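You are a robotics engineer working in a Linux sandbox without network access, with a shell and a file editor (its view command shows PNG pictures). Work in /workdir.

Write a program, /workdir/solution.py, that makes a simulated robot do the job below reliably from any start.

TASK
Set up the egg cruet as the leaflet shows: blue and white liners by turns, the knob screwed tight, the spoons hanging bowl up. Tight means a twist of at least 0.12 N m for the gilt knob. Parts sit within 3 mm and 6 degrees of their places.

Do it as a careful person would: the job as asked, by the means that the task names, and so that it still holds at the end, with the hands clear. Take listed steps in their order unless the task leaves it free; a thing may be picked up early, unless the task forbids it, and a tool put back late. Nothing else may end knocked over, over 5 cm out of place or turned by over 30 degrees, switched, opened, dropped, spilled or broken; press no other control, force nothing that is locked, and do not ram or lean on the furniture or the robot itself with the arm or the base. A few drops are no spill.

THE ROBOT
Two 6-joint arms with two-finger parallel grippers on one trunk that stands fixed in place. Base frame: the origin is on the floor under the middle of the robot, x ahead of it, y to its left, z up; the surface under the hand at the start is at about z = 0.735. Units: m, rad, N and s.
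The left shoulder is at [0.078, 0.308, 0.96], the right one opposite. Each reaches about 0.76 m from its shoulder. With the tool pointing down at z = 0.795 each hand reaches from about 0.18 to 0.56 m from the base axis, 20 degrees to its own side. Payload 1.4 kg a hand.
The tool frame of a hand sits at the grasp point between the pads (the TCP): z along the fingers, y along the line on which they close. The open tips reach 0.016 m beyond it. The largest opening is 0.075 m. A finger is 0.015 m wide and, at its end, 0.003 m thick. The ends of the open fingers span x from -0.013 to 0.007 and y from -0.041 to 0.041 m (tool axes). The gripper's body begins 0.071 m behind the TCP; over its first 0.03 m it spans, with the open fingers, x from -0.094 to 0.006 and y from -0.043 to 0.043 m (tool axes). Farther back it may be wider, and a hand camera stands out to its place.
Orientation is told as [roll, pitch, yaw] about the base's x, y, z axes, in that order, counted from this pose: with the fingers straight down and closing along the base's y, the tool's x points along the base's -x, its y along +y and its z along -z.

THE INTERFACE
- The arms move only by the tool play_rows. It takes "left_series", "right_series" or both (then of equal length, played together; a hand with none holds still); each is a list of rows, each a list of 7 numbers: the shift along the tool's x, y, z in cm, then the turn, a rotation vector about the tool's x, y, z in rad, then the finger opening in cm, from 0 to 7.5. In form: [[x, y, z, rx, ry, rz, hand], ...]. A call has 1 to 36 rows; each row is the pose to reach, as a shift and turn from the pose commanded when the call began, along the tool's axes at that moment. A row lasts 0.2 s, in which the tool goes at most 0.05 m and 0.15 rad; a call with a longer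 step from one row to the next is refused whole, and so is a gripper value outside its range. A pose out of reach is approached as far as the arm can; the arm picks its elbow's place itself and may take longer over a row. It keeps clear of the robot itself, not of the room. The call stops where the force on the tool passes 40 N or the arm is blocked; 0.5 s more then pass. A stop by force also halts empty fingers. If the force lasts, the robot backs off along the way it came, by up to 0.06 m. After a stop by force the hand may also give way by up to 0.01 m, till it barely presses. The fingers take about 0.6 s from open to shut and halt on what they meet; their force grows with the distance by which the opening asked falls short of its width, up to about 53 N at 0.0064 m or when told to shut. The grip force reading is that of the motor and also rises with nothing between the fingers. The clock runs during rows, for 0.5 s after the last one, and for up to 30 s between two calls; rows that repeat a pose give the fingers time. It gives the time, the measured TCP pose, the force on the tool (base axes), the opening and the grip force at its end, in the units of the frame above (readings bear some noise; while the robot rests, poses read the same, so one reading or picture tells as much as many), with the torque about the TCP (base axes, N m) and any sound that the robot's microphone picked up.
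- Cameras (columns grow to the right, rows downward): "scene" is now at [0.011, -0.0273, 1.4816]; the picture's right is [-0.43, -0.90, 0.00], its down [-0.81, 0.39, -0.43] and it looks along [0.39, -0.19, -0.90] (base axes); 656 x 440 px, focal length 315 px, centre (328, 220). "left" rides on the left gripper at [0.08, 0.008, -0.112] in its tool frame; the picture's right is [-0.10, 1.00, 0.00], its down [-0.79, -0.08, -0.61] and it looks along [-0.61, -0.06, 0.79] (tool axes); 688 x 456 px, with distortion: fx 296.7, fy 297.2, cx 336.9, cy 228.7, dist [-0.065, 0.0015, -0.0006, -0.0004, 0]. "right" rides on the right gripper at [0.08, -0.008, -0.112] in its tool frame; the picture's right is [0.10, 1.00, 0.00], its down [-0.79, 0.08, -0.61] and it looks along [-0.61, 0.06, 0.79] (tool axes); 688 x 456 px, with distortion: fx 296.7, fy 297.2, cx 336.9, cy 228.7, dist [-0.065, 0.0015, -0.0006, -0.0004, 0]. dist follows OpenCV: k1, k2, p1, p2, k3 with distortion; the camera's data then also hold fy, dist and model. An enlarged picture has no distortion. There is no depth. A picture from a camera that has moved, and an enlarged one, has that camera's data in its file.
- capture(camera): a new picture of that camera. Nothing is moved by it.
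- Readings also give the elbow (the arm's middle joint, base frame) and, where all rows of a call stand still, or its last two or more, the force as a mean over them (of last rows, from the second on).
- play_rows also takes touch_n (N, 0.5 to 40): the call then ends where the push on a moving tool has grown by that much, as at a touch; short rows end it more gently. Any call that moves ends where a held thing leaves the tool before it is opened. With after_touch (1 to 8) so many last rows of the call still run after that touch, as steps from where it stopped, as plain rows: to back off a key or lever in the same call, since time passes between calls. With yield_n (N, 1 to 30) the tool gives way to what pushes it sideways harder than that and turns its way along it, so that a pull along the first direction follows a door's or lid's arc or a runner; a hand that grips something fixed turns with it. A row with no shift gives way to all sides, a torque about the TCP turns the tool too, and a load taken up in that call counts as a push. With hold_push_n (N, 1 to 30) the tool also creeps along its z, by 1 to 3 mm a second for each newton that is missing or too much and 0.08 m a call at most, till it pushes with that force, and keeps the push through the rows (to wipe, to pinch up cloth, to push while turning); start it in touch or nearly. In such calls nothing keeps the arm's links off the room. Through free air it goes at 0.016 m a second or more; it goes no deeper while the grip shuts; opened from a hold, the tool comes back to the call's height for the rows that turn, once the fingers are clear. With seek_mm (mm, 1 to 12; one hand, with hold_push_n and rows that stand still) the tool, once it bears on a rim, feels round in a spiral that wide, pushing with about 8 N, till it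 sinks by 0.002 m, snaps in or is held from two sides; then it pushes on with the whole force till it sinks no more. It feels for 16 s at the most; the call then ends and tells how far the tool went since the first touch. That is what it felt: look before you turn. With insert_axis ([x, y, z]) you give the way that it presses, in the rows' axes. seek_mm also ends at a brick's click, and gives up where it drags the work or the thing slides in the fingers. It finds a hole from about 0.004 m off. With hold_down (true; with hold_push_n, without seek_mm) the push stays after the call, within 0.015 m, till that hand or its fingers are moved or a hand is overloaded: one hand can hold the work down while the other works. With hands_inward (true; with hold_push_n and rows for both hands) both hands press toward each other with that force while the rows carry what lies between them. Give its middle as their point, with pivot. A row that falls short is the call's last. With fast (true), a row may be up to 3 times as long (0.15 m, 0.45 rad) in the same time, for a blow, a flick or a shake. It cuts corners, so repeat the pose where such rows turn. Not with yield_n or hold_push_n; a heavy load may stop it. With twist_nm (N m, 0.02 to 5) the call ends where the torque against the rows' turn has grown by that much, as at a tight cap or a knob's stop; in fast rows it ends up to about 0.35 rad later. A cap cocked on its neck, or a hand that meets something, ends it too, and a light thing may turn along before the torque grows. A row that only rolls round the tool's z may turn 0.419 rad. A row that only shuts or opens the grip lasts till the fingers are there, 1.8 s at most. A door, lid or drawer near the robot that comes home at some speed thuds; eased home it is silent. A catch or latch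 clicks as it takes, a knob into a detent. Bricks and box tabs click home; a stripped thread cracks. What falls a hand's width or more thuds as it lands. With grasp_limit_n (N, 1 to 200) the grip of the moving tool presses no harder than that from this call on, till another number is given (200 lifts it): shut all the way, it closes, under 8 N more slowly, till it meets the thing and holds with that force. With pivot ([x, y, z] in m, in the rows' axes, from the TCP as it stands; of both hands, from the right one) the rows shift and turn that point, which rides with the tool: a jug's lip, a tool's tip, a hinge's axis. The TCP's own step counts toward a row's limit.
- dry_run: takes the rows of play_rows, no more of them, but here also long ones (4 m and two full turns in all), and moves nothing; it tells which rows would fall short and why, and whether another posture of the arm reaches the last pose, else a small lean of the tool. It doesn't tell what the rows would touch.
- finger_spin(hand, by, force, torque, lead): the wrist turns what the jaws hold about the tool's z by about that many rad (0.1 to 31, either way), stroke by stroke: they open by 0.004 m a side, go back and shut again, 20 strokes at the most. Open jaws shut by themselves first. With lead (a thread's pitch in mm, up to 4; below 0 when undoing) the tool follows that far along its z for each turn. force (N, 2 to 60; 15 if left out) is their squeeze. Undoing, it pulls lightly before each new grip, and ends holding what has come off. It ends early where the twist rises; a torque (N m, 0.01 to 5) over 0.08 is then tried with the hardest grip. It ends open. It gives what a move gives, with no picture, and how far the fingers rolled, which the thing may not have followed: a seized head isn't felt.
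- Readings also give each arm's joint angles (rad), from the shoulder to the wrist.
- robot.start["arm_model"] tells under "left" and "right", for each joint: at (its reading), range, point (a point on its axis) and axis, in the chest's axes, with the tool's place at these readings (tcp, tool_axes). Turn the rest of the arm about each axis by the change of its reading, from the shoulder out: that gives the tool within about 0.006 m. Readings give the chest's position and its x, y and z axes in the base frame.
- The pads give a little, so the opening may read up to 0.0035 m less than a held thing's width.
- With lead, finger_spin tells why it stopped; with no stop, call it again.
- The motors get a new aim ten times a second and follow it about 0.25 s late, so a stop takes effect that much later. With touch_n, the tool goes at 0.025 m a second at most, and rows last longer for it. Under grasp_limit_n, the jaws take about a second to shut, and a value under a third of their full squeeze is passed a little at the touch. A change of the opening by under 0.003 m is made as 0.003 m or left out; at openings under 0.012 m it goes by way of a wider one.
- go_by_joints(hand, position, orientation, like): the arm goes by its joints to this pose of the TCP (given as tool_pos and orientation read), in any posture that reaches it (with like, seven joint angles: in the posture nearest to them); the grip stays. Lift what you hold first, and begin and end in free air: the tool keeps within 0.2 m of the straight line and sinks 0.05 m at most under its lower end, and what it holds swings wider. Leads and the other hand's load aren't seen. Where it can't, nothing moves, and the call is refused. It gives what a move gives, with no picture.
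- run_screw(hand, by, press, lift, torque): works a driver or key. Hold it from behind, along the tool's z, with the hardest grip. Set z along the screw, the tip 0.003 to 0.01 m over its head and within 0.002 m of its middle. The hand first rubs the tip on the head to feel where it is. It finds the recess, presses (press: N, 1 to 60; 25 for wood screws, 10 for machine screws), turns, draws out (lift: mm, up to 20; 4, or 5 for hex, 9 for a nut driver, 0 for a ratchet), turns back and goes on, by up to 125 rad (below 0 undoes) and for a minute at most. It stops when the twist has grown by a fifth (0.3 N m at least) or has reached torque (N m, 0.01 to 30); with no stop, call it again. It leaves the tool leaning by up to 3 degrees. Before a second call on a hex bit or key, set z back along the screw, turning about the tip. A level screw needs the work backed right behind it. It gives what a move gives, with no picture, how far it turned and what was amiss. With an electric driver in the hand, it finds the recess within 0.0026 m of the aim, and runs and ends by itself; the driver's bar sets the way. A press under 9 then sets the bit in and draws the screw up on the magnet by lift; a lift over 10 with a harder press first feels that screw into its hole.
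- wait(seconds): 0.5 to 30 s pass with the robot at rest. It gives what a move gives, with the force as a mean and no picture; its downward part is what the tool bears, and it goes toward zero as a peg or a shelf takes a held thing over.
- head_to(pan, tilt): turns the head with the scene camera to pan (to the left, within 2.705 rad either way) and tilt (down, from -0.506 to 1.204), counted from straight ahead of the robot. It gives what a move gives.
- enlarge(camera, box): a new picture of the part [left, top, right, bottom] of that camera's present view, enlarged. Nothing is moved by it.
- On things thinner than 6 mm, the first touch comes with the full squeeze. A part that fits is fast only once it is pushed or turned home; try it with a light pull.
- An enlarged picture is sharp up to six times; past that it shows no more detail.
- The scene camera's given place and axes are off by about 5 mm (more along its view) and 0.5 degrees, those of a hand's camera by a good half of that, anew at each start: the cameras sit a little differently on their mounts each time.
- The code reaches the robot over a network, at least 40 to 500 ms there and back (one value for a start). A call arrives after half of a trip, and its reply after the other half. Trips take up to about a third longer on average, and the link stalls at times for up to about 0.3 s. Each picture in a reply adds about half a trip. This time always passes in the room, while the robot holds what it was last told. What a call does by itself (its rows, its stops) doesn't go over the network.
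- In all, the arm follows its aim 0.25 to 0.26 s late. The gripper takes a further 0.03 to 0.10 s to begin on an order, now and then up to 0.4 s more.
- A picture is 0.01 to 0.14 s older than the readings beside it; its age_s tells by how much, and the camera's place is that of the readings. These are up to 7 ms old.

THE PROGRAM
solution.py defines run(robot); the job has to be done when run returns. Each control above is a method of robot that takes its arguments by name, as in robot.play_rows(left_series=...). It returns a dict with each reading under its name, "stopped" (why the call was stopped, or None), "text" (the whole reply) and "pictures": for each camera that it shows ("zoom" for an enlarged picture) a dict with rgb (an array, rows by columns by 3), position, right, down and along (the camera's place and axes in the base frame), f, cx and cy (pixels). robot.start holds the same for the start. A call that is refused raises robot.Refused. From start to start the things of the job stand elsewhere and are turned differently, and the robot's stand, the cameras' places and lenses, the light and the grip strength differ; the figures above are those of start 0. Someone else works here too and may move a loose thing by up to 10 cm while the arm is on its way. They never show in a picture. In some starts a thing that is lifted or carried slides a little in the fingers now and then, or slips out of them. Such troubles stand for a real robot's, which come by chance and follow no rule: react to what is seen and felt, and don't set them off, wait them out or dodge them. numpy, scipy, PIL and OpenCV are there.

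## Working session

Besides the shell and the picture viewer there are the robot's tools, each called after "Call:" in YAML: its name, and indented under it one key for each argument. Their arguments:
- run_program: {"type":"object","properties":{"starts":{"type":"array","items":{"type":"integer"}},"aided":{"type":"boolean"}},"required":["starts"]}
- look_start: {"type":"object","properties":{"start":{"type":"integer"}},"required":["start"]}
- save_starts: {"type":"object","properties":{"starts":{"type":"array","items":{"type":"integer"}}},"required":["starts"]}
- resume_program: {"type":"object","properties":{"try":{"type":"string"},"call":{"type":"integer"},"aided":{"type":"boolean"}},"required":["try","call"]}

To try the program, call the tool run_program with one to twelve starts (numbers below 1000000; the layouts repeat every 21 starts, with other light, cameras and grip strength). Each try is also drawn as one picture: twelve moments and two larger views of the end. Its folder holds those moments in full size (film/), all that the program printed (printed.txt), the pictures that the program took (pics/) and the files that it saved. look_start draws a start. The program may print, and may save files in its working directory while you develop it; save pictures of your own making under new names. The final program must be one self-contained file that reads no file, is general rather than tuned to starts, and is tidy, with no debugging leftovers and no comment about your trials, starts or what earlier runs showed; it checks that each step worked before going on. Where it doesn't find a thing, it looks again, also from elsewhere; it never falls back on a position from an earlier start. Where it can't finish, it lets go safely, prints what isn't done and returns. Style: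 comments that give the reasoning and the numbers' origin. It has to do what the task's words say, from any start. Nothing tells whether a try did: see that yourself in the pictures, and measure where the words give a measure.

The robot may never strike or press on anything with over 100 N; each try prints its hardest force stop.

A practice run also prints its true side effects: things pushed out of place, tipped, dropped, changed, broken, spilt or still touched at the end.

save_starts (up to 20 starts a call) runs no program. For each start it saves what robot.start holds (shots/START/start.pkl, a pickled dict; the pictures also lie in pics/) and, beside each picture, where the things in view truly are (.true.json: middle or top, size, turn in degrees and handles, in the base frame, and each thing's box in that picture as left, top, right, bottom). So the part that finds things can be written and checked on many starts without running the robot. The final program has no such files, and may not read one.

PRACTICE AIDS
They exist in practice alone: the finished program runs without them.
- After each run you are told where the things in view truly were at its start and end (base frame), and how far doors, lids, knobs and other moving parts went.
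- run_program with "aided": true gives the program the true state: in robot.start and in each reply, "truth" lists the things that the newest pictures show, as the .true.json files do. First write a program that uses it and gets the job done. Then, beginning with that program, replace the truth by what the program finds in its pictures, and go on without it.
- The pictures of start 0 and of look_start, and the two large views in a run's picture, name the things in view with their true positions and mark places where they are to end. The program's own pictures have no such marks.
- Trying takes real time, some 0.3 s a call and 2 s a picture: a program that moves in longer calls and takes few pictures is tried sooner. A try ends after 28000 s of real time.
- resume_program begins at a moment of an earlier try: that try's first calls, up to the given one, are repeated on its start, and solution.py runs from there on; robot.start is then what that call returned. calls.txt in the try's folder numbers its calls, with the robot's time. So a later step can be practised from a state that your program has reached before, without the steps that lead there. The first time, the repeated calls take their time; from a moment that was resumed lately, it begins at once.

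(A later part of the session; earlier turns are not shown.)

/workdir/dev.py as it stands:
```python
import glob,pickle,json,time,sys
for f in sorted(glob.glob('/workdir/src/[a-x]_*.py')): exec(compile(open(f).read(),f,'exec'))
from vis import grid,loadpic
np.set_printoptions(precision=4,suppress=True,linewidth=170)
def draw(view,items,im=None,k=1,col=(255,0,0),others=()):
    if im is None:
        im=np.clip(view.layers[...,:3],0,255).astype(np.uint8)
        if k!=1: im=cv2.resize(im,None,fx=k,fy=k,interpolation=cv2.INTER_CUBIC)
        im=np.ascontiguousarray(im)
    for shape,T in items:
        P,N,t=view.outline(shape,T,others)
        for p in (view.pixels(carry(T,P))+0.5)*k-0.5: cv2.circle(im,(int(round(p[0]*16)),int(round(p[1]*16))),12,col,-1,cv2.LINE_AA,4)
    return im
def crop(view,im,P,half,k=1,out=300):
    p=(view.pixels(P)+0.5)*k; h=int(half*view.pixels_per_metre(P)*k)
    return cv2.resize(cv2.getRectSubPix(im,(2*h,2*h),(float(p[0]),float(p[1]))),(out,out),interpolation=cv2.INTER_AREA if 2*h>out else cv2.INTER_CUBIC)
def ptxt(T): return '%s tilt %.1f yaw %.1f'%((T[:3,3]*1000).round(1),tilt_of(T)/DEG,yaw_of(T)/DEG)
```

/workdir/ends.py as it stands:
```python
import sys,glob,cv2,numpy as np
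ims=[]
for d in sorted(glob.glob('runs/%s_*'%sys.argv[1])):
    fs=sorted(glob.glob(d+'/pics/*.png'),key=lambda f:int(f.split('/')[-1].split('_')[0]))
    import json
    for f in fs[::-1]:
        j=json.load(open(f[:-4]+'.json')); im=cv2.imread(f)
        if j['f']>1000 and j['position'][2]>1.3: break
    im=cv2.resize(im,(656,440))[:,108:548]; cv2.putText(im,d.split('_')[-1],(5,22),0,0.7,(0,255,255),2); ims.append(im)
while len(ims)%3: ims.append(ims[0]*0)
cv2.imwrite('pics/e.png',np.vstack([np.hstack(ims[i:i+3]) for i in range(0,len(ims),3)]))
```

Call:
run_program:
  starts: [1,2,14,3,9,12]
  aided: true

```text
start 1: the program ran to its end; ended at 2612 s after 1192 calls; force stops 0; side effects: none; picture: runs/034_start1/film.png
truly, at the start (base frame, m): silver egg cup middle [0.499, 0.264, 0.764], turned 17.0 degrees; blue china liner middle [0.455, 0.177, 0.76], turned 12.0 degrees; silver egg cup middle [0.316, -0.187, 0.764], turned 43.0 degrees; white china liner middle [0.425, 0.249, 0.76], turned -90.0 degrees; silver egg cup middle [0.603, 0.118, 0.764], turned -69.0 degrees; blue china liner middle [0.357, 0.391, 0.76], turned 97.0 degrees; silver egg cup middle [0.641, -0.045, 0.756], turned 52.0 degrees; white china liner middle [0.425, -0.173, 0.76], turned -90.0 degrees; silver egg cup middle [0.349, 0.267, 0.764], turned -25.0 degrees; blue china liner middle [0.379, -0.266, 0.76], turned 120.0 degrees; silver egg cup middle [0.269, -0.264, 0.76], turned 1.0 degrees; white china liner middle [0.463, -0.311, 0.76], turned -6.0 degrees; spoon ring middle [0.535, -0.213, 0.752], turned -90.0 degrees; egg spoon middle [0.549, 0.107, 0.798], turned -90.0 degrees; egg spoon middle [0.549, 0.157, 0.798], turned -90.0 degrees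; egg spoon middle [0.549, 0.207, 0.798], turned -90.0 degrees
truly, at the end (base frame, m): silver egg cup middle [0.353, 0.036, 0.78], turned -21.0 degrees; blue china liner middle [0.488, 0.034, 0.8], turned -43.0 degrees; silver egg cup middle [0.421, -0.08, 0.78], turned 44.0 degrees; white china liner middle [0.421, 0.074, 0.8], turned 180.0 degrees; silver egg cup middle [0.488, 0.035, 0.78], turned -138.0 degrees; blue china liner middle [0.352, 0.035, 0.8], turned 66.0 degrees; silver egg cup middle [0.489, -0.043, 0.78], turned 112.0 degrees; white china liner middle [0.354, -0.043, 0.8], turned -29.0 degrees; silver egg cup middle [0.421, 0.074, 0.78], turned 34.0 degrees; blue china liner middle [0.421, -0.08, 0.8], turned 135.0 degrees; silver egg cup middle [0.353, -0.043, 0.78], turned 151.0 degrees; white china liner middle [0.488, -0.043, 0.8], turned -6.0 degrees; spoon ring middle [0.421, -0.003, 0.852], turned -33.0 degrees; egg spoon middle [0.4, -0.037, 0.832], turned -30.0 degrees; egg spoon middle [0.381, -0.002, 0.832], turned -88.0 degrees; egg spoon middle [0.439, -0.039, 0.832], turned 31.0 degrees
Trying again: the cup has turned in the fingers.
Trying again: the cup has turned in the fingers.
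Trying again: the cup is held so that it can't be brought to its place.
Trying again: the fingers met something on their way down to the cup.
Trying again: the fingers met something on their way down to the cup.
Trying again: the fingers met something on their way down to the cup.
Trying again: the fingers met something on their way down to the cup.
Trying again: the fingers met something on their way down to the cup.
Trying again: the blue liner is not where it was.
Trying again: the spoon does not go onto its seat.
Trying again: a spoon is turned otherwise than was thought.
Trying again: a spoon is turned otherwise than was thought.
Trying again: a spoon is turned otherwise than was thought.
Trying again: a spoon is turned otherwise than was thought.
The cruet is set up.

start 2: the program ran to its end; ended at 2052 s after 965 calls; force stops 0; side effects: none; picture: runs/034_start2/film.png
truly, at the start (base frame, m): silver egg cup middle [0.335, 0.017, 0.764], turned -90.0 degrees; blue china liner middle [0.491, 0.006, 0.76], turned 106.0 degrees; silver egg cup middle [0.644, -0.242, 0.756], turned -23.0 degrees; white china liner middle [0.498, 0.109, 0.76], turned 8.0 degrees; silver egg cup middle [0.356, 0.134, 0.764], turned 100.0 degrees; blue china liner middle [0.384, 0.23, 0.76], turned 19.0 degrees; silver egg cup middle [0.333, -0.325, 0.764], turned 83.0 degrees; white china liner middle [0.396, -0.323, 0.76], turned -91.0 degrees; silver egg cup middle [0.408, -0.003, 0.764], turned -58.0 degrees; blue china liner middle [0.404, -0.387, 0.76], turned 21.0 degrees; silver egg cup middle [0.335, -0.487, 0.764], turned -90.0 degrees; white china liner middle [0.425, -0.487, 0.76], turned -90.0 degrees; spoon ring middle [0.535,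 -0.363, 0.752], turned -90.0 degrees; egg spoon middle [0.549, -0.043, 0.798], turned -90.0 degrees; egg spoon middle [0.549, 0.007, 0.798], turned -90.0 degrees; egg spoon middle [0.549, 0.057, 0.798], turned -90.0 degrees
truly, at the end (base frame, m): silver egg cup middle [0.352, -0.115, 0.78], turned -136.0 degrees; blue china liner middle [0.487, -0.116, 0.8], turned 106.0 degrees; silver egg cup middle [0.352, -0.193, 0.78], turned 6.0 degrees; white china liner middle [0.42, -0.077, 0.8], turned -82.0 degrees; silver egg cup middle [0.488, -0.116, 0.78], turned 101.0 degrees; blue china liner middle [0.353, -0.115, 0.8], turned 4.0 degrees; white china liner middle [0.353, -0.193, 0.8], turned -135.0 degrees; silver egg cup middle [0.42, -0.076, 0.78], turned -103.0 degrees; blue china liner middle [0.419, -0.233, 0.8], turned 36.0 degrees; silver egg cup middle [0.419, -0.232, 0.78], turned -105.0 degrees; white china liner middle [0.487, -0.195, 0.8], turned -75.0 degrees; spoon ring middle [0.419, -0.154, 0.852], turned -29.0 degrees; egg spoon middle [0.458, -0.152, 0.832], turned 89.0 degrees; egg spoon middle [0.44, -0.189, 0.832], turned 32.0 degrees; egg spoon middle [0.438, -0.119, 0.832], turned 150.0 degrees; egg spoon middle [0.398, -0.12, 0.832], turned -150.0 degrees
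The cruet is set up.

start 14: the program ran to its end; ended at 2000 s after 986 calls; force stops 0; side effects: none; picture: runs/034_start14/film.png
truly, at the start (base frame, m): silver egg cup middle [0.385, 0.067, 0.764], turned -90.0 degrees; blue china liner middle [0.519, 0.094, 0.76], turned -52.0 degrees; silver egg cup middle [0.385, -0.273, 0.764], turned -90.0 degrees; white china liner middle [0.438, 0.161, 0.76], turned -131.0 degrees; silver egg cup middle [0.369, 0.128, 0.764], turned -93.0 degrees; blue china liner middle [0.552, 0.202, 0.76], turned -72.0 degrees; silver egg cup middle [0.385, -0.355, 0.764], turned -90.0 degrees; white china liner middle [0.52, -0.268, 0.76], turned 171.0 degrees; silver egg cup middle [0.372, 0.285, 0.764], turned -71.0 degrees; blue china liner middle [0.486, -0.35, 0.76], turned -60.0 degrees; silver egg cup middle [0.322, -0.437, 0.756], turned -107.0 degrees; white china liner middle [0.513, -0.422, 0.76], turned 150.0 degrees; spoon ring middle [0.623, -0.297, 0.752], turned 161.0 degrees; egg spoon middle [0.599, 0.007, 0.798], turned -90.0 degrees; egg spoon middle [0.599, 0.057, 0.798], turned -90.0 degrees; egg spoon middle [0.599, 0.107, 0.798], turned -90.0 degrees
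truly, at the end (base frame, m): silver egg cup middle [0.47, -0.026, 0.78], turned -134.0 degrees; blue china liner middle [0.404, -0.064, 0.8], turned -67.0 degrees; silver egg cup middle [0.403, -0.141, 0.78], turned 135.0 degrees; white china liner middle [0.47, -0.025, 0.8], turned -162.0 degrees; silver egg cup middle [0.538, -0.065, 0.78], turned -137.0 degrees; blue china liner middle [0.538, -0.064, 0.8], turned -118.0 degrees; silver egg cup middle [0.537, -0.143, 0.78], turned -75.0 degrees; white china liner middle [0.537, -0.142, 0.8], turned -145.0 degrees; silver egg cup middle [0.403, -0.064, 0.78], turned -100.0 degrees; blue china liner middle [0.47, -0.18, 0.8], turned 15.0 degrees; silver egg cup middle [0.469, -0.181, 0.78], turned -107.0 degrees; white china liner middle [0.403, -0.142, 0.8], turned 180.0 degrees; spoon ring middle [0.47, -0.103, 0.852], turned -149.0 degrees; egg spoon middle [0.509, -0.101, 0.832], turned 89.0 degrees; egg spoon middle [0.49, -0.137, 0.832], turned 30.0 degrees; egg spoon middle [0.451, -0.137, 0.832], turned -31.0 degrees
Trying again: a spoon is turned otherwise than was thought.
The cruet is set up.

start 3: the program ran to its end; ended at 1800 s after 916 calls; force stops 0; side effects: none; picture: runs/034_start3/film.png
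truly, at the start (base frame, m): silver egg cup middle [0.444, 0.102, 0.764], turned 15.0 degrees; blue china liner middle [0.324, 0.109, 0.76], turned 127.0 degrees; silver egg cup middle [0.548, -0.102, 0.764], turned 166.0 degrees; white china liner middle [0.284, 0.229, 0.76], turned 112.0 degrees; silver egg cup middle [0.577, 0.302, 0.76], turned -148.0 degrees; blue china liner middle [0.426, 0.264, 0.76], turned -15.0 degrees; silver egg cup middle [0.262, -0.201, 0.764], turned -27.0 degrees; white china liner middle [0.369, -0.242, 0.76], turned 139.0 degrees; silver egg cup middle [0.35, 0.337, 0.764], turned 80.0 degrees; blue china liner middle [0.375, -0.305, 0.76], turned -90.0 degrees; silver egg cup middle [0.285, -0.311, 0.764], turned 125.0 degrees; white china liner middle [0.375, -0.387, 0.76], turned -90.0 degrees; spoon ring middle [0.545, -0.219, 0.752], turned -5.0 degrees; egg spoon middle [0.499, 0.057, 0.798], turned -90.0 degrees; egg spoon middle [0.499, 0.107, 0.798], turned -90.0 degrees; egg spoon middle [0.499, 0.157, 0.798], turned -90.0 degrees
truly, at the end (base frame, m): silver egg cup middle [0.303, -0.014, 0.78], turned -43.0 degrees; blue china liner middle [0.303, -0.015, 0.8], turned 172.0 degrees; silver egg cup middle [0.438, -0.015, 0.78], turned -180.0 degrees; white china liner middle [0.372, 0.024, 0.8], turned 81.0 degrees; silver egg cup middle [0.371, 0.025, 0.78], turned 153.0 degrees; blue china liner middle [0.439, -0.015, 0.8], turned -14.0 degrees; silver egg cup middle [0.438, -0.092, 0.78], turned -76.0 degrees; white china liner middle [0.304, -0.092, 0.8], turned 79.0 degrees; silver egg cup middle [0.303, -0.092, 0.78], turned -55.0 degrees; blue china liner middle [0.371, -0.131, 0.8], turned -135.0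 degrees; silver egg cup middle [0.37, -0.131, 0.78], turned 95.0 degrees; white china liner middle [0.439, -0.092, 0.8], turned -45.0 degrees; spoon ring middle [0.371, -0.053, 0.852], turned 31.0 degrees; egg spoon middle [0.392, -0.088, 0.832], turned 30.0 degrees; egg spoon middle [0.352, -0.088, 0.832], turned -30.0 degrees; egg spoon middle [0.332, -0.054, 0.832], turned -89.0 degrees
Trying again: the cup is not where it was.
The cruet is set up.

start 9: the program ran to its end; ended at 1654 s after 852 calls; force stops 0; side effects: none; picture: runs/034_start9/film.png
truly, at the start (base frame, m): silver egg cup middle [0.253, 0.12, 0.764], turned -4.0 degrees; blue china liner middle [0.378, 0.099, 0.76], turned 109.0 degrees; silver egg cup middle [0.285, -0.314, 0.764], turned -56.0 degrees; white china liner middle [0.447, 0.232, 0.76], turned 104.0 degrees; silver egg cup middle [0.285, 0.199, 0.764], turned -90.0 degrees; blue china liner middle [0.35, 0.295, 0.76], turned 157.0 degrees; silver egg cup middle [0.538, -0.383, 0.764], turned 6.0 degrees; white china liner middle [0.365, -0.226, 0.76], turned 108.0 degrees; silver egg cup middle [0.378, 0.169, 0.764], turned 86.0 degrees; blue china liner middle [0.387, -0.32, 0.76], turned -57.0 degrees; silver egg cup middle [0.306, -0.388, 0.764], turned 1.0 degrees; white china liner middle [0.375, -0.387, 0.76], turned -90.0 degrees; spoon ring middle [0.527, -0.262, 0.752], turned 107.0 degrees; egg spoon middle [0.499, 0.057, 0.798], turned -90.0 degrees; egg spoon middle [0.499, 0.107, 0.798], turned -90.0 degrees; egg spoon middle [0.499, 0.157, 0.798], turned -90.0 degrees
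truly, at the end (base frame, m): silver egg cup middle [0.303, -0.013, 0.78], turned 162.0 degrees; blue china liner middle [0.438, -0.014, 0.8], turned 49.0 degrees; silver egg cup middle [0.371, -0.131, 0.78], turned -146.0 degrees; white china liner middle [0.371, 0.024, 0.8], turned 14.0 degrees; silver egg cup middle [0.371, 0.025, 0.78], turned -90.0 degrees; blue china liner middle [0.304, -0.013, 0.8], turned 128.0 degrees; silver egg cup middle [0.437, -0.092, 0.78], turned 7.0 degrees; white china liner middle [0.438, -0.092, 0.8], turned 154.0 degrees; silver egg cup middle [0.438, -0.013, 0.78], turned 147.0 degrees; blue china liner middle [0.37, -0.131, 0.8], turned -147.0 degrees; silver egg cup middle [0.303, -0.091, 0.78], turned 151.0 degrees; white china liner middle [0.303, -0.091, 0.8], turned -30.0 degrees; spoon ring middle [0.371, -0.053, 0.852], turned 148.0 degrees; egg spoon middle [0.389, -0.087, 0.832], turned 30.0 degrees; egg spoon middle [0.35, -0.086, 0.832], turned -30.0 degrees; egg spoon middle [0.332, -0.051, 0.832], turned -91.0 degrees
The cruet is set up.

start 12: the program ran to its end; ended at 1860 s after 905 calls; force stops 0; side effects: none; picture: runs/034_start12/film.png
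truly, at the start (base frame, m): silver egg cup middle [0.292, 0.002, 0.764], turned -133.0 degrees; blue china liner middle [0.375, 0.07, 0.76], turned -128.0 degrees; silver egg cup middle [0.235, -0.323, 0.764], turned -90.0 degrees; white china liner middle [0.382, 0.141, 0.76], turned -14.0 degrees; silver egg cup middle [0.39, 0.0, 0.764], turned -18.0 degrees; blue china liner middle [0.239, 0.222, 0.76], turned -88.0 degrees; silver egg cup middle [0.495, -0.374, 0.764], turned 139.0 degrees; white china liner middle [0.308, -0.328, 0.76], turned -127.0 degrees; silver egg cup middle [0.205, 0.132, 0.764], turned 176.0 degrees; blue china liner middle [0.325, -0.405, 0.76], turned -90.0 degrees; silver egg cup middle [0.201, -0.418, 0.764], turned -44.0 degrees; white china liner middle [0.325, -0.487, 0.76], turned -90.0 degrees; spoon ring middle [0.536, -0.199, 0.75], turned -111.0 degrees; egg spoon middle [0.449, -0.043, 0.798], turned -90.0 degrees; egg spoon middle [0.449, 0.007, 0.798], turned -90.0 degrees; egg spoon middle [0.449, 0.057, 0.798], turned -90.0 degrees
truly, at the end (base frame, m): silver egg cup middle [0.321, -0.075, 0.78], turned -134.0 degrees; blue china liner middle [0.389, -0.115, 0.8], turned 142.0 degrees; silver egg cup middle [0.253, -0.191, 0.78], turned -179.0 degrees; white china liner middle [0.321, -0.076, 0.8], turned -104.0 degrees; silver egg cup middle [0.388, -0.115, 0.78], turned -137.0 degrees; blue china liner middle [0.254, -0.113, 0.8], turned -43.0 degrees; silver egg cup middle [0.388, -0.192, 0.78], turned 135.0 degrees; white china liner middle [0.389, -0.192, 0.8], turned -66.0 degrees; silver egg cup middle [0.254, -0.113, 0.78], turned -80.0 degrees; blue china liner middle [0.321, -0.231, 0.8], turned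 75.0 degrees; silver egg cup middle [0.32, -0.23, 0.78], turned -90.0 degrees; white china liner middle [0.252, -0.191, 0.8], turned -31.0 degrees; spoon ring middle [0.321, -0.153, 0.852], turned -92.0 degrees; egg spoon middle [0.3, -0.187, 0.832], turned -33.0 degrees; egg spoon middle [0.339, -0.187, 0.832], turned 28.0 degrees; egg spoon middle [0.302, -0.116, 0.832], turned -151.0 degrees
The cruet is set up.
```

```bash
cd /workdir; cat ev.sh show.sh; grep -nE "TAKE|NOTE|SURVEY.*(missing \{'|new .+)" runs/034_start1/log.txt | cut -c1-190 | head -70
```

```text
#!/bin/bash
# the unusual events of runs: ./ev.sh RUN [lines]
for d in /workdir/runs/$1*; do echo == ${d##*/} $(tail -1 $d/log.txt); grep -E "NOTE|TAKE|SURVEY.*(\{'|new .)|ENTER.*OFF|Error" $d/log.txt | sed -E 's/ +/ /g; s/NOTE //; s/Trying again: /!/; s/TAKE (inspect|look) left cost 0 (.*) turn.*/\1 \2/; s/ stand \[.*//; s/([0-9])\.[0-9]*/\1/g; s/array//g; s/^\[ ?([0-9]+) [0-9]+\]/\1/; s/ -> .* (seat|RELAY)/ \1/; s/SURVEY missing//' | tail -n +2 | grep -vE "TAKE.* t[0-3] y-?[0-9]+ turn.*seat$|dropped|wait|tight z" | cut -c1-150 | head -${2:-50}; done
#!/bin/bash
awk -v a=$2 -v b=$3 '{n=$0; sub(/^\[ */,"",n); n=n+0} n>=a && n<=b' /workdir/runs/$1/log.txt | sed -E 's/ +/ /g; s/^\[ ?([0-9]+) [0-9]+\]/\1/' | grep -E "${4:-.}" | cut -c1-135
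5:[ 54   116] SURVEY missing {} new cup[ 284.6 -261.1  734. ] t14.2 y180; knob[ 554.4 -310.9  770.7] t158.5 y178
36:[ 92   179] TAKE cup right cost 0.52 [652.1 -44.  728.1] t0.4 y0 turn 30 pitch 40 -> [498.8 -40.3 750.9] t0.0 y-0 seat
66:[114   212] TAKE cup right cost 0.26 [ 284.6 -261.1  734. ] t14.2 y180 turn 165 pitch 20 -> [363.7 -40.  750.9] t0.0 y-0 seat
96:[137   249] TAKE cup right cost 0.22 [ 326.8 -185.   736. ] t0.2 y-0 turn 60 pitch 20 -> [431.1 -79.1 750.9] t0.0 y-0 seat
125:[158   280] TAKE cup left cost 0.08 [361.6 269.9 734.9] t0.3 y-0 turn -15 pitch 0 -> [431.5  76.9 750.9] t0.0 y-0 seat
153:[178   309] TAKE cup left cost 0.35 [511.1 266.1 736.3] t0.4 y-0 turn 0 pitch 35 -> [363.9  38.  750.9] t0.0 y-0 seat
183:[200   343] TAKE cup left cost 1.00 [617.1 120.  733.8] t0.6 y-0 turn 0 pitch 25 -> [499.   37.7 750.9] t0.0 y-0 seat
199:[210   361] NOTE Trying again: the cup has turned in the fingers.
212:[220   383] NOTE Trying again: the cup has turned in the fingers.
217:[226   394] NOTE Trying again: the cup is held so that it can't be brought to its place.
220:[230   399] NOTE put down
232:[244   429] SURVEY missing {'cup': 1} new  traces [array([329., 248.]), array([336., 298.]), array([288., 278.]), array([362.,  82.])]
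233:[244   429] TAKE inspect left cost 0 [329. 248. 760.] turn 0 pitch 0
268:[250   462] NOTE inspected cup [331.  283.1 753.7] t87.7 y-69
271:[255   475] SURVEY missing {} new cup[331.  283.1 753.7] t87.7 y-69
272:[255   475] TAKE cup left cost 1.15 [331.  283.1 753.7] t87.7 y-69 turn 0 pitch 45 -> [499.   37.7 750.9] t0.0 y-0 seat
278:[259   481] NOTE Trying again: the fingers met something on their way down to the cup.
284:[266   491] TAKE cup left cost 1.15 [331.  283.1 753.7] t87.7 y-69 turn 0 pitch 45 -> [499.   37.7 750.9] t0.0 y-0 seat
290:[270   498] NOTE Trying again: the fingers met something on their way down to the cup.
296:[277   510] TAKE cup left cost 1.64 [331.  283.1 753.7] t87.7 y-69 turn 0 pitch 45 -> [499.   37.7 750.9] t0.0 y-0 seat
302:[281   517] NOTE Trying again: the fingers met something on their way down to the cup.
308:[288   528] TAKE cup left cost 1.70 [331.  283.1 753.7] t87.7 y-69 turn 0 pitch 45 -> [499.   37.7 750.9] t0.0 y-0 seat
314:[292   534] NOTE Trying again: the fingers met something on their way down to the cup.
320:[299   544] TAKE cup left cost 2.66 [331.  283.1 753.7] t87.7 y-69 turn 0 pitch 45 -> [499.   37.7 750.9] t0.0 y-0 seat
326:[303   550] NOTE Trying again: the fingers met something on their way down to the cup.
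334:[310   561] TAKE cup left cost 2.98 [331.  283.1 753.7] t87.7 y-69 turn 0 pitch 45 -> [499.   37.7 750.9] t0.0 y-0 seat
362:[330   600] TAKE blue liner right cost 0.09 [ 392.  -266.   731.3] t0.3 y0 turn -15 pitch 0 -> [431.1 -79.1 774.9] t0.0 y-0 seat
390:[350   632] TAKE white liner right cost 0.12 [ 475.2 -310.6  732.9] t0.1 y0 turn 0 pitch 15 -> [498.8 -40.3 774.9] t0.0 y-0 seat
418:[370   663] TAKE blue liner left cost 0.18 [469.7 180.1 731.8] t0.3 y-0 turn -90 pitch 15 -> [499.   37.7 774.9] t0.0 y-0 seat
421:[372   668] NOTE Trying again: the blue liner is not where it was.
426:[380   678] SURVEY missing {} new blue liner[520.4 126.5 733.2] t0.2 y-0
427:[380   679] TAKE white liner left cost 0.09 [438.  251.8 734.3] t0.2 y-0 turn 0 pitch 5 -> [431.5  76.9 774.9] t0.0 y-0 seat
455:[400   708] TAKE blue liner left cost 0.11 [371.  395.6 732.8] t0.3 y-0 turn 15 pitch 15 -> [363.9  38.  774.9] t0.0 y-0 seat
485:[422   744] TAKE white liner right cost 0.15 [ 437.5 -172.   733.1] t0.2 y-0 turn -45 pitch 10 -> [363.7 -40.  774.9] t0.0 y-0 seat
513:[442   776] TAKE blue liner left cost 0.70 [520.4 126.5 733.2] t0.2 y-0 turn 0 pitch 40 -> [499.   37.7 774.9] t0.0 y-0 seat
543:[464   811] TAKE ring right cost 0.11 [ 547.5 -212.2  732.8] t0.8 y-0 turn 0 pitch 10 -> [432.3  -2.6 836.1] t0.1 y-0 seat
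582:[487   848] TAKE inspect left cost 0 [ 562. -311.  750.] turn 0 pitch 0
622:[493   863] NOTE inspected knob [ 577.9 -328.2  752.4] t89.3 y150
625:[498   872] SURVEY missing {} new knob[ 577.9 -328.2  752.4] t89.3 y150
626:[498   873] TAKE knob right cost 2.67 [ 577.9 -328.2  752.4] t89.3 y150 turn 180 pitch 80 -> [ 366.8 -196.6  746. ] t85.0 y135 RELAY
634:[504   883] NOTE put down
644:[515   904] SURVEY missing {} new knob[ 374.9 -198.7  745. ] t85.7 y135
645:[515   904] TAKE inspect left cost 0 [ 359. -183.  747.] turn 0 pitch 0
685:[521   919] NOTE inspected knob [ 368.8 -196.9  753.2] t89.0 y137
688:[526   927] SURVEY missing {} new knob[ 368.8 -196.9  753.2] t89.0 y137
689:[526   927] TAKE knob right cost 0.56 [ 368.8 -196.9  753.2] t89.0 y137 turn 0 pitch 55 -> [432.3  -2.6 848.1] t0.1 y-0 seat
891:[662  1335] NOTE wait 0.01 0.25
894:[665  1340] NOTE wait -0.01 0.2
897:[667  1342] NOTE tight z 92.4
903:[672  1353] TAKE spoon left cost 1.67 [561.8 208.9 735.6] t0.3 y-0 turn -75 pitch 25 -> [451.7 -37.4 769. ] t0.1 y119 seat
969:[710  1456] TAKE spoon left cost 1.12 [561.9 258.9 735.6] t0.3 y-0 turn 60 pitch 30 -> [472.3  -2.6 769.1] t0.1 y180 seat
1008:[733  1520] NOTE missed
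1035:[747  1558] NOTE missed
1063:[762  1594] NOTE missed
1092:[778  1625] NOTE missed
1094:[779  1627] NOTE Trying again: the spoon does not go onto its seat.
1133:[804  1687] NOTE missed
1190:[836  1751] TAKE spoon left cost 1.14 [562.  308.9 735.6] t0.3 y-0 turn 60 pitch 35 -> [472.2  -4.8 769.1] t0.1 y177 seat
1229:[859  1798] NOTE missed
1257:[874  1827] NOTE missed
1312:[906  1884] TAKE spoon left cost 0.89 [562.2 358.9 735.6] t0.3 y-0 turn 75 pitch 25 -> [414.9  33.5 769.2] t0.1 y-64 seat
1350:[928  1928] NOTE missed
1404:[959  1996] TAKE spoon left cost 0.91 [561.6 158.9 735.5] t0.3 y-0 turn -75 pitch 25 -> [392.5   1.6 769.1] t0.1 y-6 seat
1470:[999  2099] TAKE spoon left cost 0.90 [561.5 108.9 735.5] t0.3 y-0 turn -75 pitch 30 -> [409.2 -35.2 769. ] t0.1 y55 seat
1540:[1039  2194] NOTE dump at time None
1610:[1083  2294] NOTE Trying again: a spoon is turned otherwise than was thought.
1664:[1120  2368] NOTE Trying again: a spoon is turned otherwise than was thought.
1687:[1136  2396] NOTE Trying again: a spoon is turned otherwise than was thought.
1699:[1145  2417] NOTE Trying again: a spoon is turned otherwise than was thought.
1728:[1166  2454] NOTE The cruet is set up.
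```

```bash
cd /workdir; python ends.py 034 2>&1 | tail -20; for s in 1 2 14 3 9 12; do echo == $s; grep -E "STROKE spoon|SPIN|headplay|NOTE a spoon|no stroke" runs/034_start$s/log.txt | tail -n +7 | cut -c12-130 | awk '{printf "%s | ", $0} /headplay/{print ""}' | sed 's/  */ /g; s/score //g' | cut -c1-330; done
```

```text
== 1
] headplay -0.1 [-30.0] | 
] STROKE spoon right pitch 10 sweep 108 of 108 | ] SPIN 2 left 107.9 yaw 12.0 hand 0.1 true (-66.0, 0, [-30.0]) 0.50 #619 | ] SPIN 2 left -0.0 yaw 120.0 hand 0.4 true (30.0, 0, [-34.0]) 0.50 #621 | ] headplay -4.0 [-34.0] | 
] STROKE spoon left pitch 15 sweep -3 of -3 | ] SPIN 4 left -3.3 yaw -120.7 hand 0.8 true None 0.49 #627 | ] SPIN 4 left -0.0 yaw -120.0 hand 0.2 true None 0.56 #629 | ] headplay -5.0 [-34.0] | 
] STROKE spoon right pitch 15 sweep -0 of -0 | ] SPIN 3 left -0.0 yaw 175.0 hand 0.2 true None 0.67 #633 | ] SPIN 3 left 0.0 yaw 180.0 hand 0.2 true None 0.69 #635 | ] headplay -3.0 [-34.0] | 
] STROKE spoon right pitch 15 sweep -6 of -6 | ] headplay -3.0 [-34.0] | 
] STROKE spoon right pitch 15 sweep -1 of -1 | ] SPIN 0 left -0.6 yaw -2.5 hand -0.5 true (-95.0, 0, [-34.0]) 0.63 #643 | ] SPIN 0 left 0.0 yaw -0.0 hand 0.7 true (-89.0, 0, [-34.0]) 0.52 #645 | ] headplay -3.5 [-34.0] | 
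] STROKE spoon right pitch 10 sweep 7 of 7 | ] SPIN 1 left 7.4 yaw 49.1 hand -0.7 true (-43.0, 0, [-34.0]) 0.50 #649 | ] SPIN 1 left 0.0 yaw 60.0 hand 1.1 true (-29.0, 0, [-31.0]) 0.54 #651 | ] headplay -1.0 [-31.0] | 
] STROKE spoon left pitch 15 sweep 158 of 158 | ] headplay -1.5 [-31.0] | 
] STROKE spoon right pitch 15 sweep -6 of -6 | ] SPIN 5 left -5.7 yaw -55.8 hand 0.6 true None 0.36 #659 | ] headplay -2.5 [-32.0] | 
] STROKE spoon left pitch 15 sweep 158 of 158 | ] headplay -2.6 [-32.0] | 
] STROKE spoon left pitch 10 sweep -4 of -4 | ] SPIN 5 left -4.5 yaw -58.1 hand 0.1 true None 0.46 #669 | ] SPIN 5 left 0.0 yaw -60.0 hand 0.4 true None 0.47 #671 | ] headplay -2.0 [-33.0] | 
== 2
 STROKE spoon right pitch 10 sweep -90 of -99 | SPIN 3 left -98.8 yaw -81.3 hand -0.5 true (180.0, 0, [-30.0]) 0.38 #509 | SPIN 3 left -8.8 yaw -171.4 hand 0.3 true (99.0, 0, [-30.0]) 0.54 #511 | headplay 0.5 [-30.0] | 
 STROKE spoon right pitch 15 sweep 1 of 1 | SPIN 1 left 1.1 yaw 59.3 hand 0.0 true None 0.64 #515 | SPIN 1 left 0.0 yaw 59.8 hand -0.2 true None 0.56 #517 | headplay 0.0 [-30.0] | 
 STROKE spoon right pitch 10 sweep 120 of 120 | SPIN 2 left 119.5 yaw 0.3 hand 0.0 true (-87.0, 0, [-30.0]) 0.50 #521 | SPIN 2 left 0.0 yaw 119.8 hand 0.8 true (30.0, 0, [-31.0]) 0.60 #523 | headplay -1.0 [-31.0] | 
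 STROKE spoon right pitch 15 sweep -0 of -0 | SPIN 0 left -0.1 yaw -1.0 hand -0.1 true None 0.64 #529 | SPIN 0 left -0.0 yaw -0.2 hand -0.0 true None 0.51 #531 | headplay -1.5 [-32.0] | 
 STROKE spoon right pitch 10 sweep -93 of -93 | SPIN 5 left -92.7 yaw 31.1 hand -0.1 true None 0.49 #535 | SPIN 5 left 0.0 yaw -60.2 hand 0.3 true None 0.45 #537 | headplay 1.0 [-30.0] | 
 STROKE spoon right pitch 10 sweep 0 of 0 | SPIN 4 left 0.2 yaw -119.4 hand 0.3 true (153.0, 0, [-30.0]) 0.62 #541 | SPIN 4 left -0.0 yaw -120.2 hand -0.2 true (149.0, 0, [-30.0]) 0.56 #543 | headplay 0.5 [-30.0] | 
 STROKE spoon right pitch 10 sweep -9 of -9 | SPIN 3 left -8.8 yaw -170.9 hand 0.3 true (99.0, 0, [-30.0]) 0.70 #547 | SPIN 3 left 0.0 yaw 179.8 hand -0.7 true (89.0, 0, [-29.0]) 0.61 #549 | headplay 1.5 [-29.0] | 
== 14
 STROKE spoon right pitch 10 sweep -75 of -139 | headplay 0.3 [-151.0] | 
 STROKE spoon right pitch 5 sweep 45 of 180 | SPIN 3 left 179.5 yaw 0.5 hand 1.1 true (-80.0, 0, [-151.0]) 0.55 #499 | SPIN 3 left 134.5 yaw 45.2 hand 1.4 true (-33.0, 5, [-149.0]) 0.50 #501 | headplay 2.0 [-149.0] | 
 STROKE spoon right pitch 10 sweep -1 of -1 | SPIN 1 left -0.6 yaw 62.3 hand 0.5 true (-30.0, 0, [-149.0]) 0.54 #505 | SPIN 1 left -0.0 yaw 59.7 hand 0.1 true (-30.0, 0, [-148.0]) 0.54 #507 | headplay 2.5 [-148.0] | 
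 STROKE spoon right pitch 10 sweep -7 of -7 | SPIN 0 left -7.0 yaw 9.2 hand 0.3 true None 0.50 #511 | SPIN 0 left -0.0 yaw -0.3 hand 0.4 true None 0.49 #513 | headplay 1.5 [-148.0] | 
 STROKE spoon right pitch 10 sweep -10 of -10 | SPIN 5 left -9.7 yaw -49.1 hand 0.5 true None 0.45 #517 | SPIN 5 left -0.0 yaw -60.3 hand 0.5 true None 0.42 #519 | headplay -3.0 [-152.0] | 
 STROKE spoon right pitch 15 sweep -3 of -3 | SPIN 4 left -2.5 yaw -120.8 hand 1.4 true None 0.48 #525 | SPIN 4 left -0.0 yaw -120.3 hand 0.1 true None 0.46 #527 | headplay -2.5 [-152.0] | 
 STROKE spoon right pitch 15 sweep 41 of 41 | SPIN 2 left 41.4 yaw 75.8 hand 1.4 true (-12.0, 0, [-152.0]) 0.52 #531 | SPIN 2 left 0.0 yaw 119.7 hand -0.0 true (29.0, 0, [-149.0]) 0.57 #533 | headplay 0.5 [-149.0] | 
 STROKE spoon right pitch 10 sweep 135 of 135 | SPIN 3 left 134.5 yaw 45.7 hand 1.6 true (-33.0, 0, [-149.0]) 0.43 #539 | SPIN 3 left -0.0 yaw 179.7 hand 0.9 true (89.0, 0, [-149.0]) 0.62 #541 | headplay 0.5 [-149.0] | 
== 3
 STROKE spoon right pitch 10 sweep 12 of 12 | SPIN 0 left 12.0 yaw -11.5 hand -0.8 true (-91.0, 0, [31.0]) 0.57 #472 | SPIN 0 left 0.0 yaw 0.2 hand -0.1 true (-90.0, 0, [31.0]) 0.47 #474 | headplay 0.0 [31.0] | 
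 STROKE spoon right pitch 10 sweep -0 of -0 | SPIN 5 left -0.2 yaw -59.7 hand -0.4 true None 0.50 #478 | SPIN 5 left 0.0 yaw -59.8 hand -0.4 true None 0.46 #480 | headplay -0.5 [30.0] | 
 STROKE spoon right pitch 10 sweep -3 of -3 | SPIN 3 left -3.4 yaw -176.9 hand -0.1 true None 0.64 #484 | SPIN 3 left -0.0 yaw -179.8 hand 0.5 true None 0.62 #486 | headplay -0.5 [30.0] | 
 STROKE spoon right pitch 10 sweep -7 of -7 | SPIN 1 left -7.1 yaw 66.7 hand 0.1 true (-33.0, 0, [30.0]) 0.63 #490 | SPIN 1 left 0.0 yaw 60.2 hand -0.1 true (-31.0, 0, [30.0]) 0.55 #492 | headplay 1.0 [30.0] | 
 STROKE spoon right pitch 10 sweep 10 of 10 | SPIN 2 left 9.5 yaw 111.6 hand -0.3 true (29.0, 0, [30.0]) 0.48 #496 | SPIN 2 left 0.0 yaw 120.2 hand -0.5 true (30.0, 0, [31.0]) 0.51 #498 | headplay 1.5 [31.0] | 
 STROKE spoon left pitch 15 sweep -4 of -4 | SPIN 4 left -4.1 yaw -114.2 hand 0.7 true None 0.51 #502 | SPIN 4 left 0.0 yaw -119.8 hand -0.5 true None 0.48 #504 | headplay 1.0 [31.0] | 
== 9
 STROKE spoon right pitch 10 sweep 105 of 105 | SPIN 2 left 105.2 yaw 13.2 hand 0.4 true (-65.0, 0, [148.0]) 0.54 #402 | SPIN 2 left 0.0 yaw 120.5 hand 0.4 true (30.0, 0, [147.0]) 0.59 #404 | headplay -3.0 [147.0] | 
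 STROKE spoon right pitch 10 sweep -6 of -6 | SPIN 3 left -6.4 yaw -176.2 hand 0.3 true None 0.56 #410 | SPIN 3 left 0.0 yaw -179.5 hand 0.0 true None 0.60 #412 | headplay -1.0 [148.0] | 
 STROKE spoon right pitch 10 sweep -2 of -2 | SPIN 1 left -1.7 yaw 61.1 hand 0.8 true (-35.0, 0, [148.0]) 0.59 #416 | SPIN 1 left -0.0 yaw 60.5 hand 0.6 true (-30.0, 0, [148.0]) 0.49 #418 | headplay -1.0 [148.0] | 
 STROKE spoon left pitch 15 sweep -7 of -7 | SPIN 4 left -6.8 yaw -113.7 hand 0.2 true None 0.46 #422 | SPIN 4 left -0.0 yaw -119.5 hand 0.1 true None 0.52 #424 | headplay -1.0 [148.0] | 
 STROKE spoon right pitch 10 sweep 1 of 1 | SPIN 5 left 0.7 yaw -61.2 hand 0.4 true None 0.50 #428 | SPIN 5 left -0.0 yaw -59.5 hand 0.9 true None 0.51 #430 | headplay -1.0 [148.0] | 
 STROKE spoon right pitch 10 sweep 8 of 8 | SPIN 0 left 8.2 yaw -8.7 hand 0.8 true (-92.0, 0, [148.0]) 0.58 #434 | SPIN 0 left 0.0 yaw 0.5 hand 0.3 true (-91.0, 0, [148.0]) 0.54 #436 | headplay -1.5 [148.0] | 
== 12
 STROKE spoon right pitch 15 sweep -1 of -1 | SPIN 0 left -1.5 yaw -0.2 hand 0.4 true None 0.54 #446 | SPIN 0 left -0.0 yaw -0.1 hand 0.8 true None 0.49 #448 | headplay -0.5 [-92.0] | 
 STROKE spoon right pitch 15 sweep -0 of -0 | SPIN 1 left -0.4 yaw 59.9 hand -0.1 true (-30.0, 0, [-92.0]) 0.62 #452 | SPIN 1 left 0.0 yaw 59.9 hand 0.3 true (-31.0, 0, [-90.0]) 0.59 #454 | headplay 2.0 [-90.0] | 
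 STROKE spoon right pitch 5 sweep -0 of -0 | SPIN 2 left -0.2 yaw 122.2 hand 0.0 true (30.0, 0, [-90.0]) 0.59 #460 | SPIN 2 left -0.0 yaw 119.9 hand 0.0 true (30.0, 0, [-90.0]) 0.60 #462 | headplay 1.5 [-90.0] | 
 STROKE spoon right pitch 10 sweep -12 of -12 | SPIN 5 left -11.9 yaw -46.7 hand 0.7 true (-149.0, 0, [-90.0]) 0.44 #466 | SPIN 5 left -0.0 yaw -60.1 hand -0.3 true (-151.0, 0, [-92.0]) 0.47 #468 | headplay -1.5 [-92.0] | 
 STROKE spoon right pitch 10 sweep -7 of -7 | SPIN 4 left -7.5 yaw -114.1 hand -0.1 true None 0.47 #472 | SPIN 4 left 0.0 yaw -120.1 hand 0.9 true None 0.47 #474 | headplay -1.5 [-93.0] | 
 STROKE spoon right pitch 15 sweep -7 of -7 | SPIN 3 left -6.5 yaw -175.0 hand -0.1 true None 0.61 #478 | SPIN 3 left -0.0 yaw 179.9 hand 0.2 true None 0.57 #480 | headplay -0.5 [-92.0] | 
```

```bash
cd /workdir; ./show.sh 034_start1 200 232 | grep -v "#.* stand\|#.* rack"; echo; ./show.sh 034_start1 255 320 | grep -v "#.* stand\|#.* rack\|SURVEY\|stand \[\|travel [lr] err .* w 75\|CHECK" | head -60
```

```text
200 stand [431.3 -1.1 750.9] t0.0 y-0
200 SURVEY missing {} new 
200 TAKE cup left cost 1.00 [617.1 120. 733.8] t0.6 y-0 turn 0 pitch 25 -> [499. 37.7 750.9] t0.0 y-0 seat
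201 travel l err [-0.5 -2.2 0.9] [ 0.1 -0.1 -0. ] F [5.0, -1.2, 1.8] w 59.8 
202 #98 cup 0.63 [-2.4 2.3 0.7] [0.2 0.7 0. ]
203 sink l err [-1.3 0.3 -1.5] [-0.1 -0.1 0.2] F [0.6, -0.2, 0.1] w 59.8 
204 sink l err [-0.2 0.8 -0.7] [ 0.3 0.2 -0.3] F [-4.3, 2.1, 0.6] w 59.8 
204 LEFT -0.7
205 jaws w 43.7 f 21.6 F [8.8, -3.2, 0.2]
206 rise l err [-2.9 -0.7 -3.4] [ 0.2 0.8 -0.3] F [-0.6, 0.4, -0.1] w 43.7 
207 travel l err [-2.4 -0.2 -3. ] [0.2 0.4 0.1] F [-5.0, 3.9, -0.7] w 43.7 
208 #100 cup 0.72 [-0.8 -0. 0.5] [-0. -0.1 0. ]
208 HELD [-0.7 -0. 0.5] [-0. -0.2 0. ] firm 0.72
209 sink l err [-0.5 0.6 -0.3] [0. 0.1 0.1] F [-3.6, 2.5, -0.1] w 43.7 
210 #102 cup 0.79 [-5.4 2.1 10.2] [ 0.5 23.6 -0. ]
210 HELD [-5.4 2.1 10.2] [ 0.5 23.6 -0. ] firm 0.70
210 NOTE Trying again: the cup has turned in the fingers.
211 rise l err [-2.1 0.6 -2.3] [ 0.2 0.3 -0. ] F [-0.6, -0.4, -0.7] w 43.7 
212 travel l err [-1.3 -0.5 -0.2] [ 0.2 -0.1 -0.2] F [-0.6, 1.3, 0.1] w 43.7 
216 stand [431.3 -1.1 750.9] t0.0 y-0
216 SURVEY missing {} new 
217 travel l err [-3.4 1.5 -2.8] [ 0.4 0.6 -0.1] F [-1.9, 0.5, 1.7] w 43.7 
218 #105 cup 0.42 [-4.9 5.4 -8.3] [ 7.3 5.3 -0.8]
218 HELD [ 0. 0.1 -1.5] [0.2 0.6 0.2] firm 0.39
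219 sink l err [-0.4 0.2 -0. ] [-0.1 0.2 -0.1] F [-0.3, 0.8, 1.1] w 43.7 
220 #107 cup 0.60 [-18.5 18.8 -6.9] [20.8 20.6 0.1]
220 HELD [-18.5 18.8 -6.9] [20.8 20.6 0.1] firm 0.38
220 NOTE Trying again: the cup has turned in the fingers.
221 rise l err [-3.8 0.7 -3.4] [0.5 0.6 0. ] F [0.6, 0.4, -1.9] w 43.7 
222 travel l err [-1.4 -0.4 -0.6] [0.2 0.2 0.1] F [0.7, 1.9, 1.1] w 43.7 
226 stand [431.3 -1.1 750.9] t0.0 y-0
226 SURVEY missing {} new 
226 NOTE Trying again: the cup is held so that it can't be brought to its place.
230 stand [431.3 -1.1 750.9] t0.0 y-0
230 SURVEY missing {} new 
230 NOTE put down
231 travel l err [-1.2 0.1 -1. ] [-0.1 0. 0.2] F [1.5, -0.4, 0.5] w 43.7 
232 #110 cup 0.42 [-2.6 -2.5 4.8] [20.3 -0.1 2. ]
232 HELD [0. 0.5 1.3] [ 1.8 -0. 0.6] firm 0.39

255 TAKE cup left cost 1.15 [331. 283.1 753.7] t87.7 y-69 turn 0 pitch 45 -> [499. 37.7 750.9] t0.0 y-0 seat
256 travel l err [0.2 0.1 0.5] [-0.2 -0.1 0.3] F [-0.6, 0.2, 0.4] w 58.9 
257 #146 cup 0.41 [0.3 6.4 2.3] [ 2. -0.1 -1.2]
258 sink l err [ 0.6 -1.4 -0.8] [-0.2 0.4 -0.2] F [0.3, 0.8, 0.8] w 58.9 
259 sink l err [ 2.8 -1.4 10.4] [-0.2 -0.8 0.3] F [-1.6, 3.1, 4.2] w 58.9 
259 LEFT 10.4
259 NOTE Trying again: the fingers met something on their way down to the cup.
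260 jaws w 73.1 f 0.1 F [-0.9, 2.1, 4.3]
261 rise l err [0.7 0.7 0.8] [ 0.1 -0.2 0.2] F [0.4, -1.2, -2.1] w 73.1 
262 travel l err [ 0. -0.3 0.6] [ 0.1 -0.3 0.2] F [0.2, 1.3, 0.7] w 73.1 
266 TAKE cup left cost 1.15 [331. 283.1 753.7] t87.7 y-69 turn 0 pitch 45 -> [499. 37.7 750.9] t0.0 y-0 seat
267 travel l err [-0.1 0.8 0.8] [ 0.1 -0. -0. ] F [-0.4, 0.8, 0.2] w 58.0 
268 #148 cup 0.40 [0.4 6.3 2.2] [ 1.7 -0.1 -1.2]
269 sink l err [ 0. -1.6 -0.4] [-0.1 0.3 0. ] F [-1.5, 3.4, 2.3] w 58.0 
270 sink l err [ 4. -2.2 7.7] [-0.6 -0.8 0.2] F [-1.1, 1.7, 3.7] w 58.0 
270 LEFT 7.7
270 NOTE Trying again: the fingers met something on their way down to the cup.
271 jaws w 72.0 f 0.0 F [-1.2, 1.7, 4.3]
272 rise l err [1.6 0.6 0.5] [-0. -0. -0.1] F [-0.7, 0.3, -0.6] w 72.0 
273 travel l err [-0.3 0.2 0.8] [ 0.1 -0.3 0.3] F [0.2, 1.0, 1.4] w 72.0 
277 TAKE cup left cost 1.64 [331. 283.1 753.7] t87.7 y-69 turn 0 pitch 45 -> [499. 37.7 750.9] t0.0 y-0 seat
278 travel l err [0. 0.8 0.3] [-0. 0. -0.] F [-1.7, 3.6, 1.4] w 60.4 
279 #150 cup 0.41 [0.5 6.3 2.4] [ 1.8 -0.1 -1.2]
280 sink l err [ 0.1 -1.9 0.4] [-0.1 0.3 0.1] F [-0.1, 0.4, 0.2] w 60.4 
281 sink l err [ 5.2 -2.5 6.7] [-0.9 -1.1 0.2] F [-0.9, 1.5, 4.1] w 60.4 
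281 LEFT 6.7
281 NOTE Trying again: the fingers met something on their way down to the cup.
282 jaws w 74.5 f 0.1 F [-0.3, 1.7, 3.0]
283 rise l err [1.5 1.1 0.8] [-0. -0. 0.2] F [-1.8, 2.1, 0.2] w 74.5 
284 travel l err [-0.4 0.5 -0.2] [ 0.1 -0.3 0.2] F [1.2, 1.8, 2.2] w 74.5 
288 TAKE cup left cost 1.70 [331. 283.1 753.7] t87.7 y-69 turn 0 pitch 45 -> [499. 37.7 750.9] t0.0 y-0 seat
289 travel l err [0.8 0.2 0.6] [-0.2 0.1 0. ] F [-0.9, 2.4, 1.1] w 59.5 
290 #152 cup 0.40 [0.6 6.2 2. ] [ 1.9 -0.1 -1.3]
291 sink l err [-0. -1.4 -0.6] [0. 0.1 0. ] F [-0.1, 0.8, 1.6] w 59.5 
292 sink l err [ 4.9 -2.3 7.2] [-1. -1.1 0.3] F [-0.8, 2.1, 5.0] w 59.5 
292 LEFT 7.2
292 NOTE Trying again: the fingers met something on their way down to the cup.
293 jaws w 73.5 f 0.0 F [0.2, 2.5, 4.5]
294 rise l err [2.2 0.4 1.1] [ 0.1 -0. 0.1] F [-0.3, 0.0, -0.1] w 73.5 
295 travel l err [-0.2 0.2 -0.6] [ 0. -0.4 0.3] F [0.1, 2.3, 0.2] w 73.5 
299 TAKE cup left cost 2.66 [331. 283.1 753.7] t87.7 y-69 turn 0 pitch 45 -> [499. 37.7 750.9] t0.0 y-0 seat
300 travel l err [0.5 0.6 0.6] [-0.1 0.1 -0.1] F [-0.1, 0.6, 1.4] w 59.7 
301 #154 cup 0.40 [0.5 6.2 2.4] [ 2. -0.2 -1.2]
302 sink l err [-0.8 -0.6 0.1] [-0.3 0.1 0.3] F [-0.8, -0.1, 1.6] w 59.7 
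303 sink l err [ 6.9 -4.2 6.8] [-1. -1.4 0.3] F [-1.0, 1.8, 4.0] w 59.7 
303 LEFT 6.8
303 NOTE Trying again: the fingers met something on their way down to the cup.
304 jaws w 73.6 f 0.2 F [-0.3, 1.2, 3.6]
305 rise l err [1.1 0.1 1. ] [-0. -0.1 0.1] F [0.2, -0.5, -0.7] w 73.6 
306 travel l err [-0.2 0.3 0.4] [ 0. -0.2 0.3] F [0.4, 1.0, 1.6] w 73.6 
310 TAKE cup left cost 2.98 [331. 283.1 753.7] t87.7 y-69 turn 0 pitch 45 -> [499. 37.7 750.9] t0.0 y-0 seat
311 travel l err [0.6 0.3 0.7] [-0.3 -0.3 0.1] F [-0.9, 1.4, 1.8] w 58.7 
312 #156 cup 0.40 [2. 5.9 2.5] [-0.1 -0.1 -1.7]
313 sink l err [-0.6 -0.5 -0.3] [0.5 0.4 0.1] F [-0.4, 0.3, 0.2] w 58.7 
314 sink l err [1.7 0.1 1.3] [-0.3 -0.1 0.1] F [0.4, -2.7, -1.2] w 58.7 
314 LEFT 1.3
315 jaws w 43.2 f 22.0 F [-0.7, 1.5, 1.1]
316 rise l err [ 1.1 -0.6 -0.8] [-0.1 -0. -0. ] F [1.5, -2.6, -3.5] w 43.2 
317 travel l err [-2. 0.8 -1.8] [0.3 0.4 0.2] F [-4.5, 2.3, 0.7] w 43.2 
318 #158 cup 0.56 [ 2.4 -2.6 -3.1] [6.5 5.6 1.1]
```

```bash
cd /workdir; cat rec.py | head -50; python rec.py 034_start1 100 102 105 107 110 146
```

```text
import sys
from dev import *
def piece(key):
    if key is None: return None
    name,i=key
    return (hand_shape(0) if name=='hand' else globals()[name]).pieces[i][0]
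def load(run): return pickle.load(open(glob.glob('/workdir/runs/%s*/rec.pkl'%run)[0],'rb'))
def unpack(r):
    pic=dict(r['lens'],rgb=cv2.imdecode(r['jpg'],1))
    view=View(pic,r['camera']); view.picture=pic
    shape=Shape(r['name'],[(piece(k),T) for k,T in r['pieces'] if k is not None])
    others=[(piece(k),T) for k,T in r['others'] if k is not None]
    return view,shape,others
def show(r,guess=True,im=None,raw=False):
    view,shape,others=unpack(r)
    if im is None: im=view.picture['rgb'].copy()
    if raw: return im
    if guess: im=draw(view,[(shape,r['guesses'][len(r['guesses'])//2])],im,col=(0,160,255),others=others)
    return draw(view,[(shape,r['pose'])],im,others=others)
if __name__=='__main__':
    R=load(sys.argv[1]); ims=[]
    guess='-g' in sys.argv
    ids=[a for a in sys.argv[2:] if a[0]!='-']
    for k in ids:
        im=None
        for j in k.rstrip('r').split('+'): r=R[int(j)]; im=show(r,guess,im,k.endswith('r'))
        cv2.putText(im,'#%s %s %.2f'%(k,r['name'],r['score']),(5,22),0,0.7,(255,255,0),2)
        ims.append(cv2.resize(im,(688,456)))
    n=1 if len(ims)==1 else 2 if len(ims)<=4 else 3
    while len(ims)%n: ims.append(np.zeros_like(ims[0]))
    im=np.vstack([np.hstack(ims[i:i+n]) for i in range(0,len(ims),n)])
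    if n==3: im=cv2.resize(im,None,fx=0.75,fy=0.75,interpolation=cv2.INTER_AREA)
    cv2.imwrite('pics/r.png',im[...,::-1])
```

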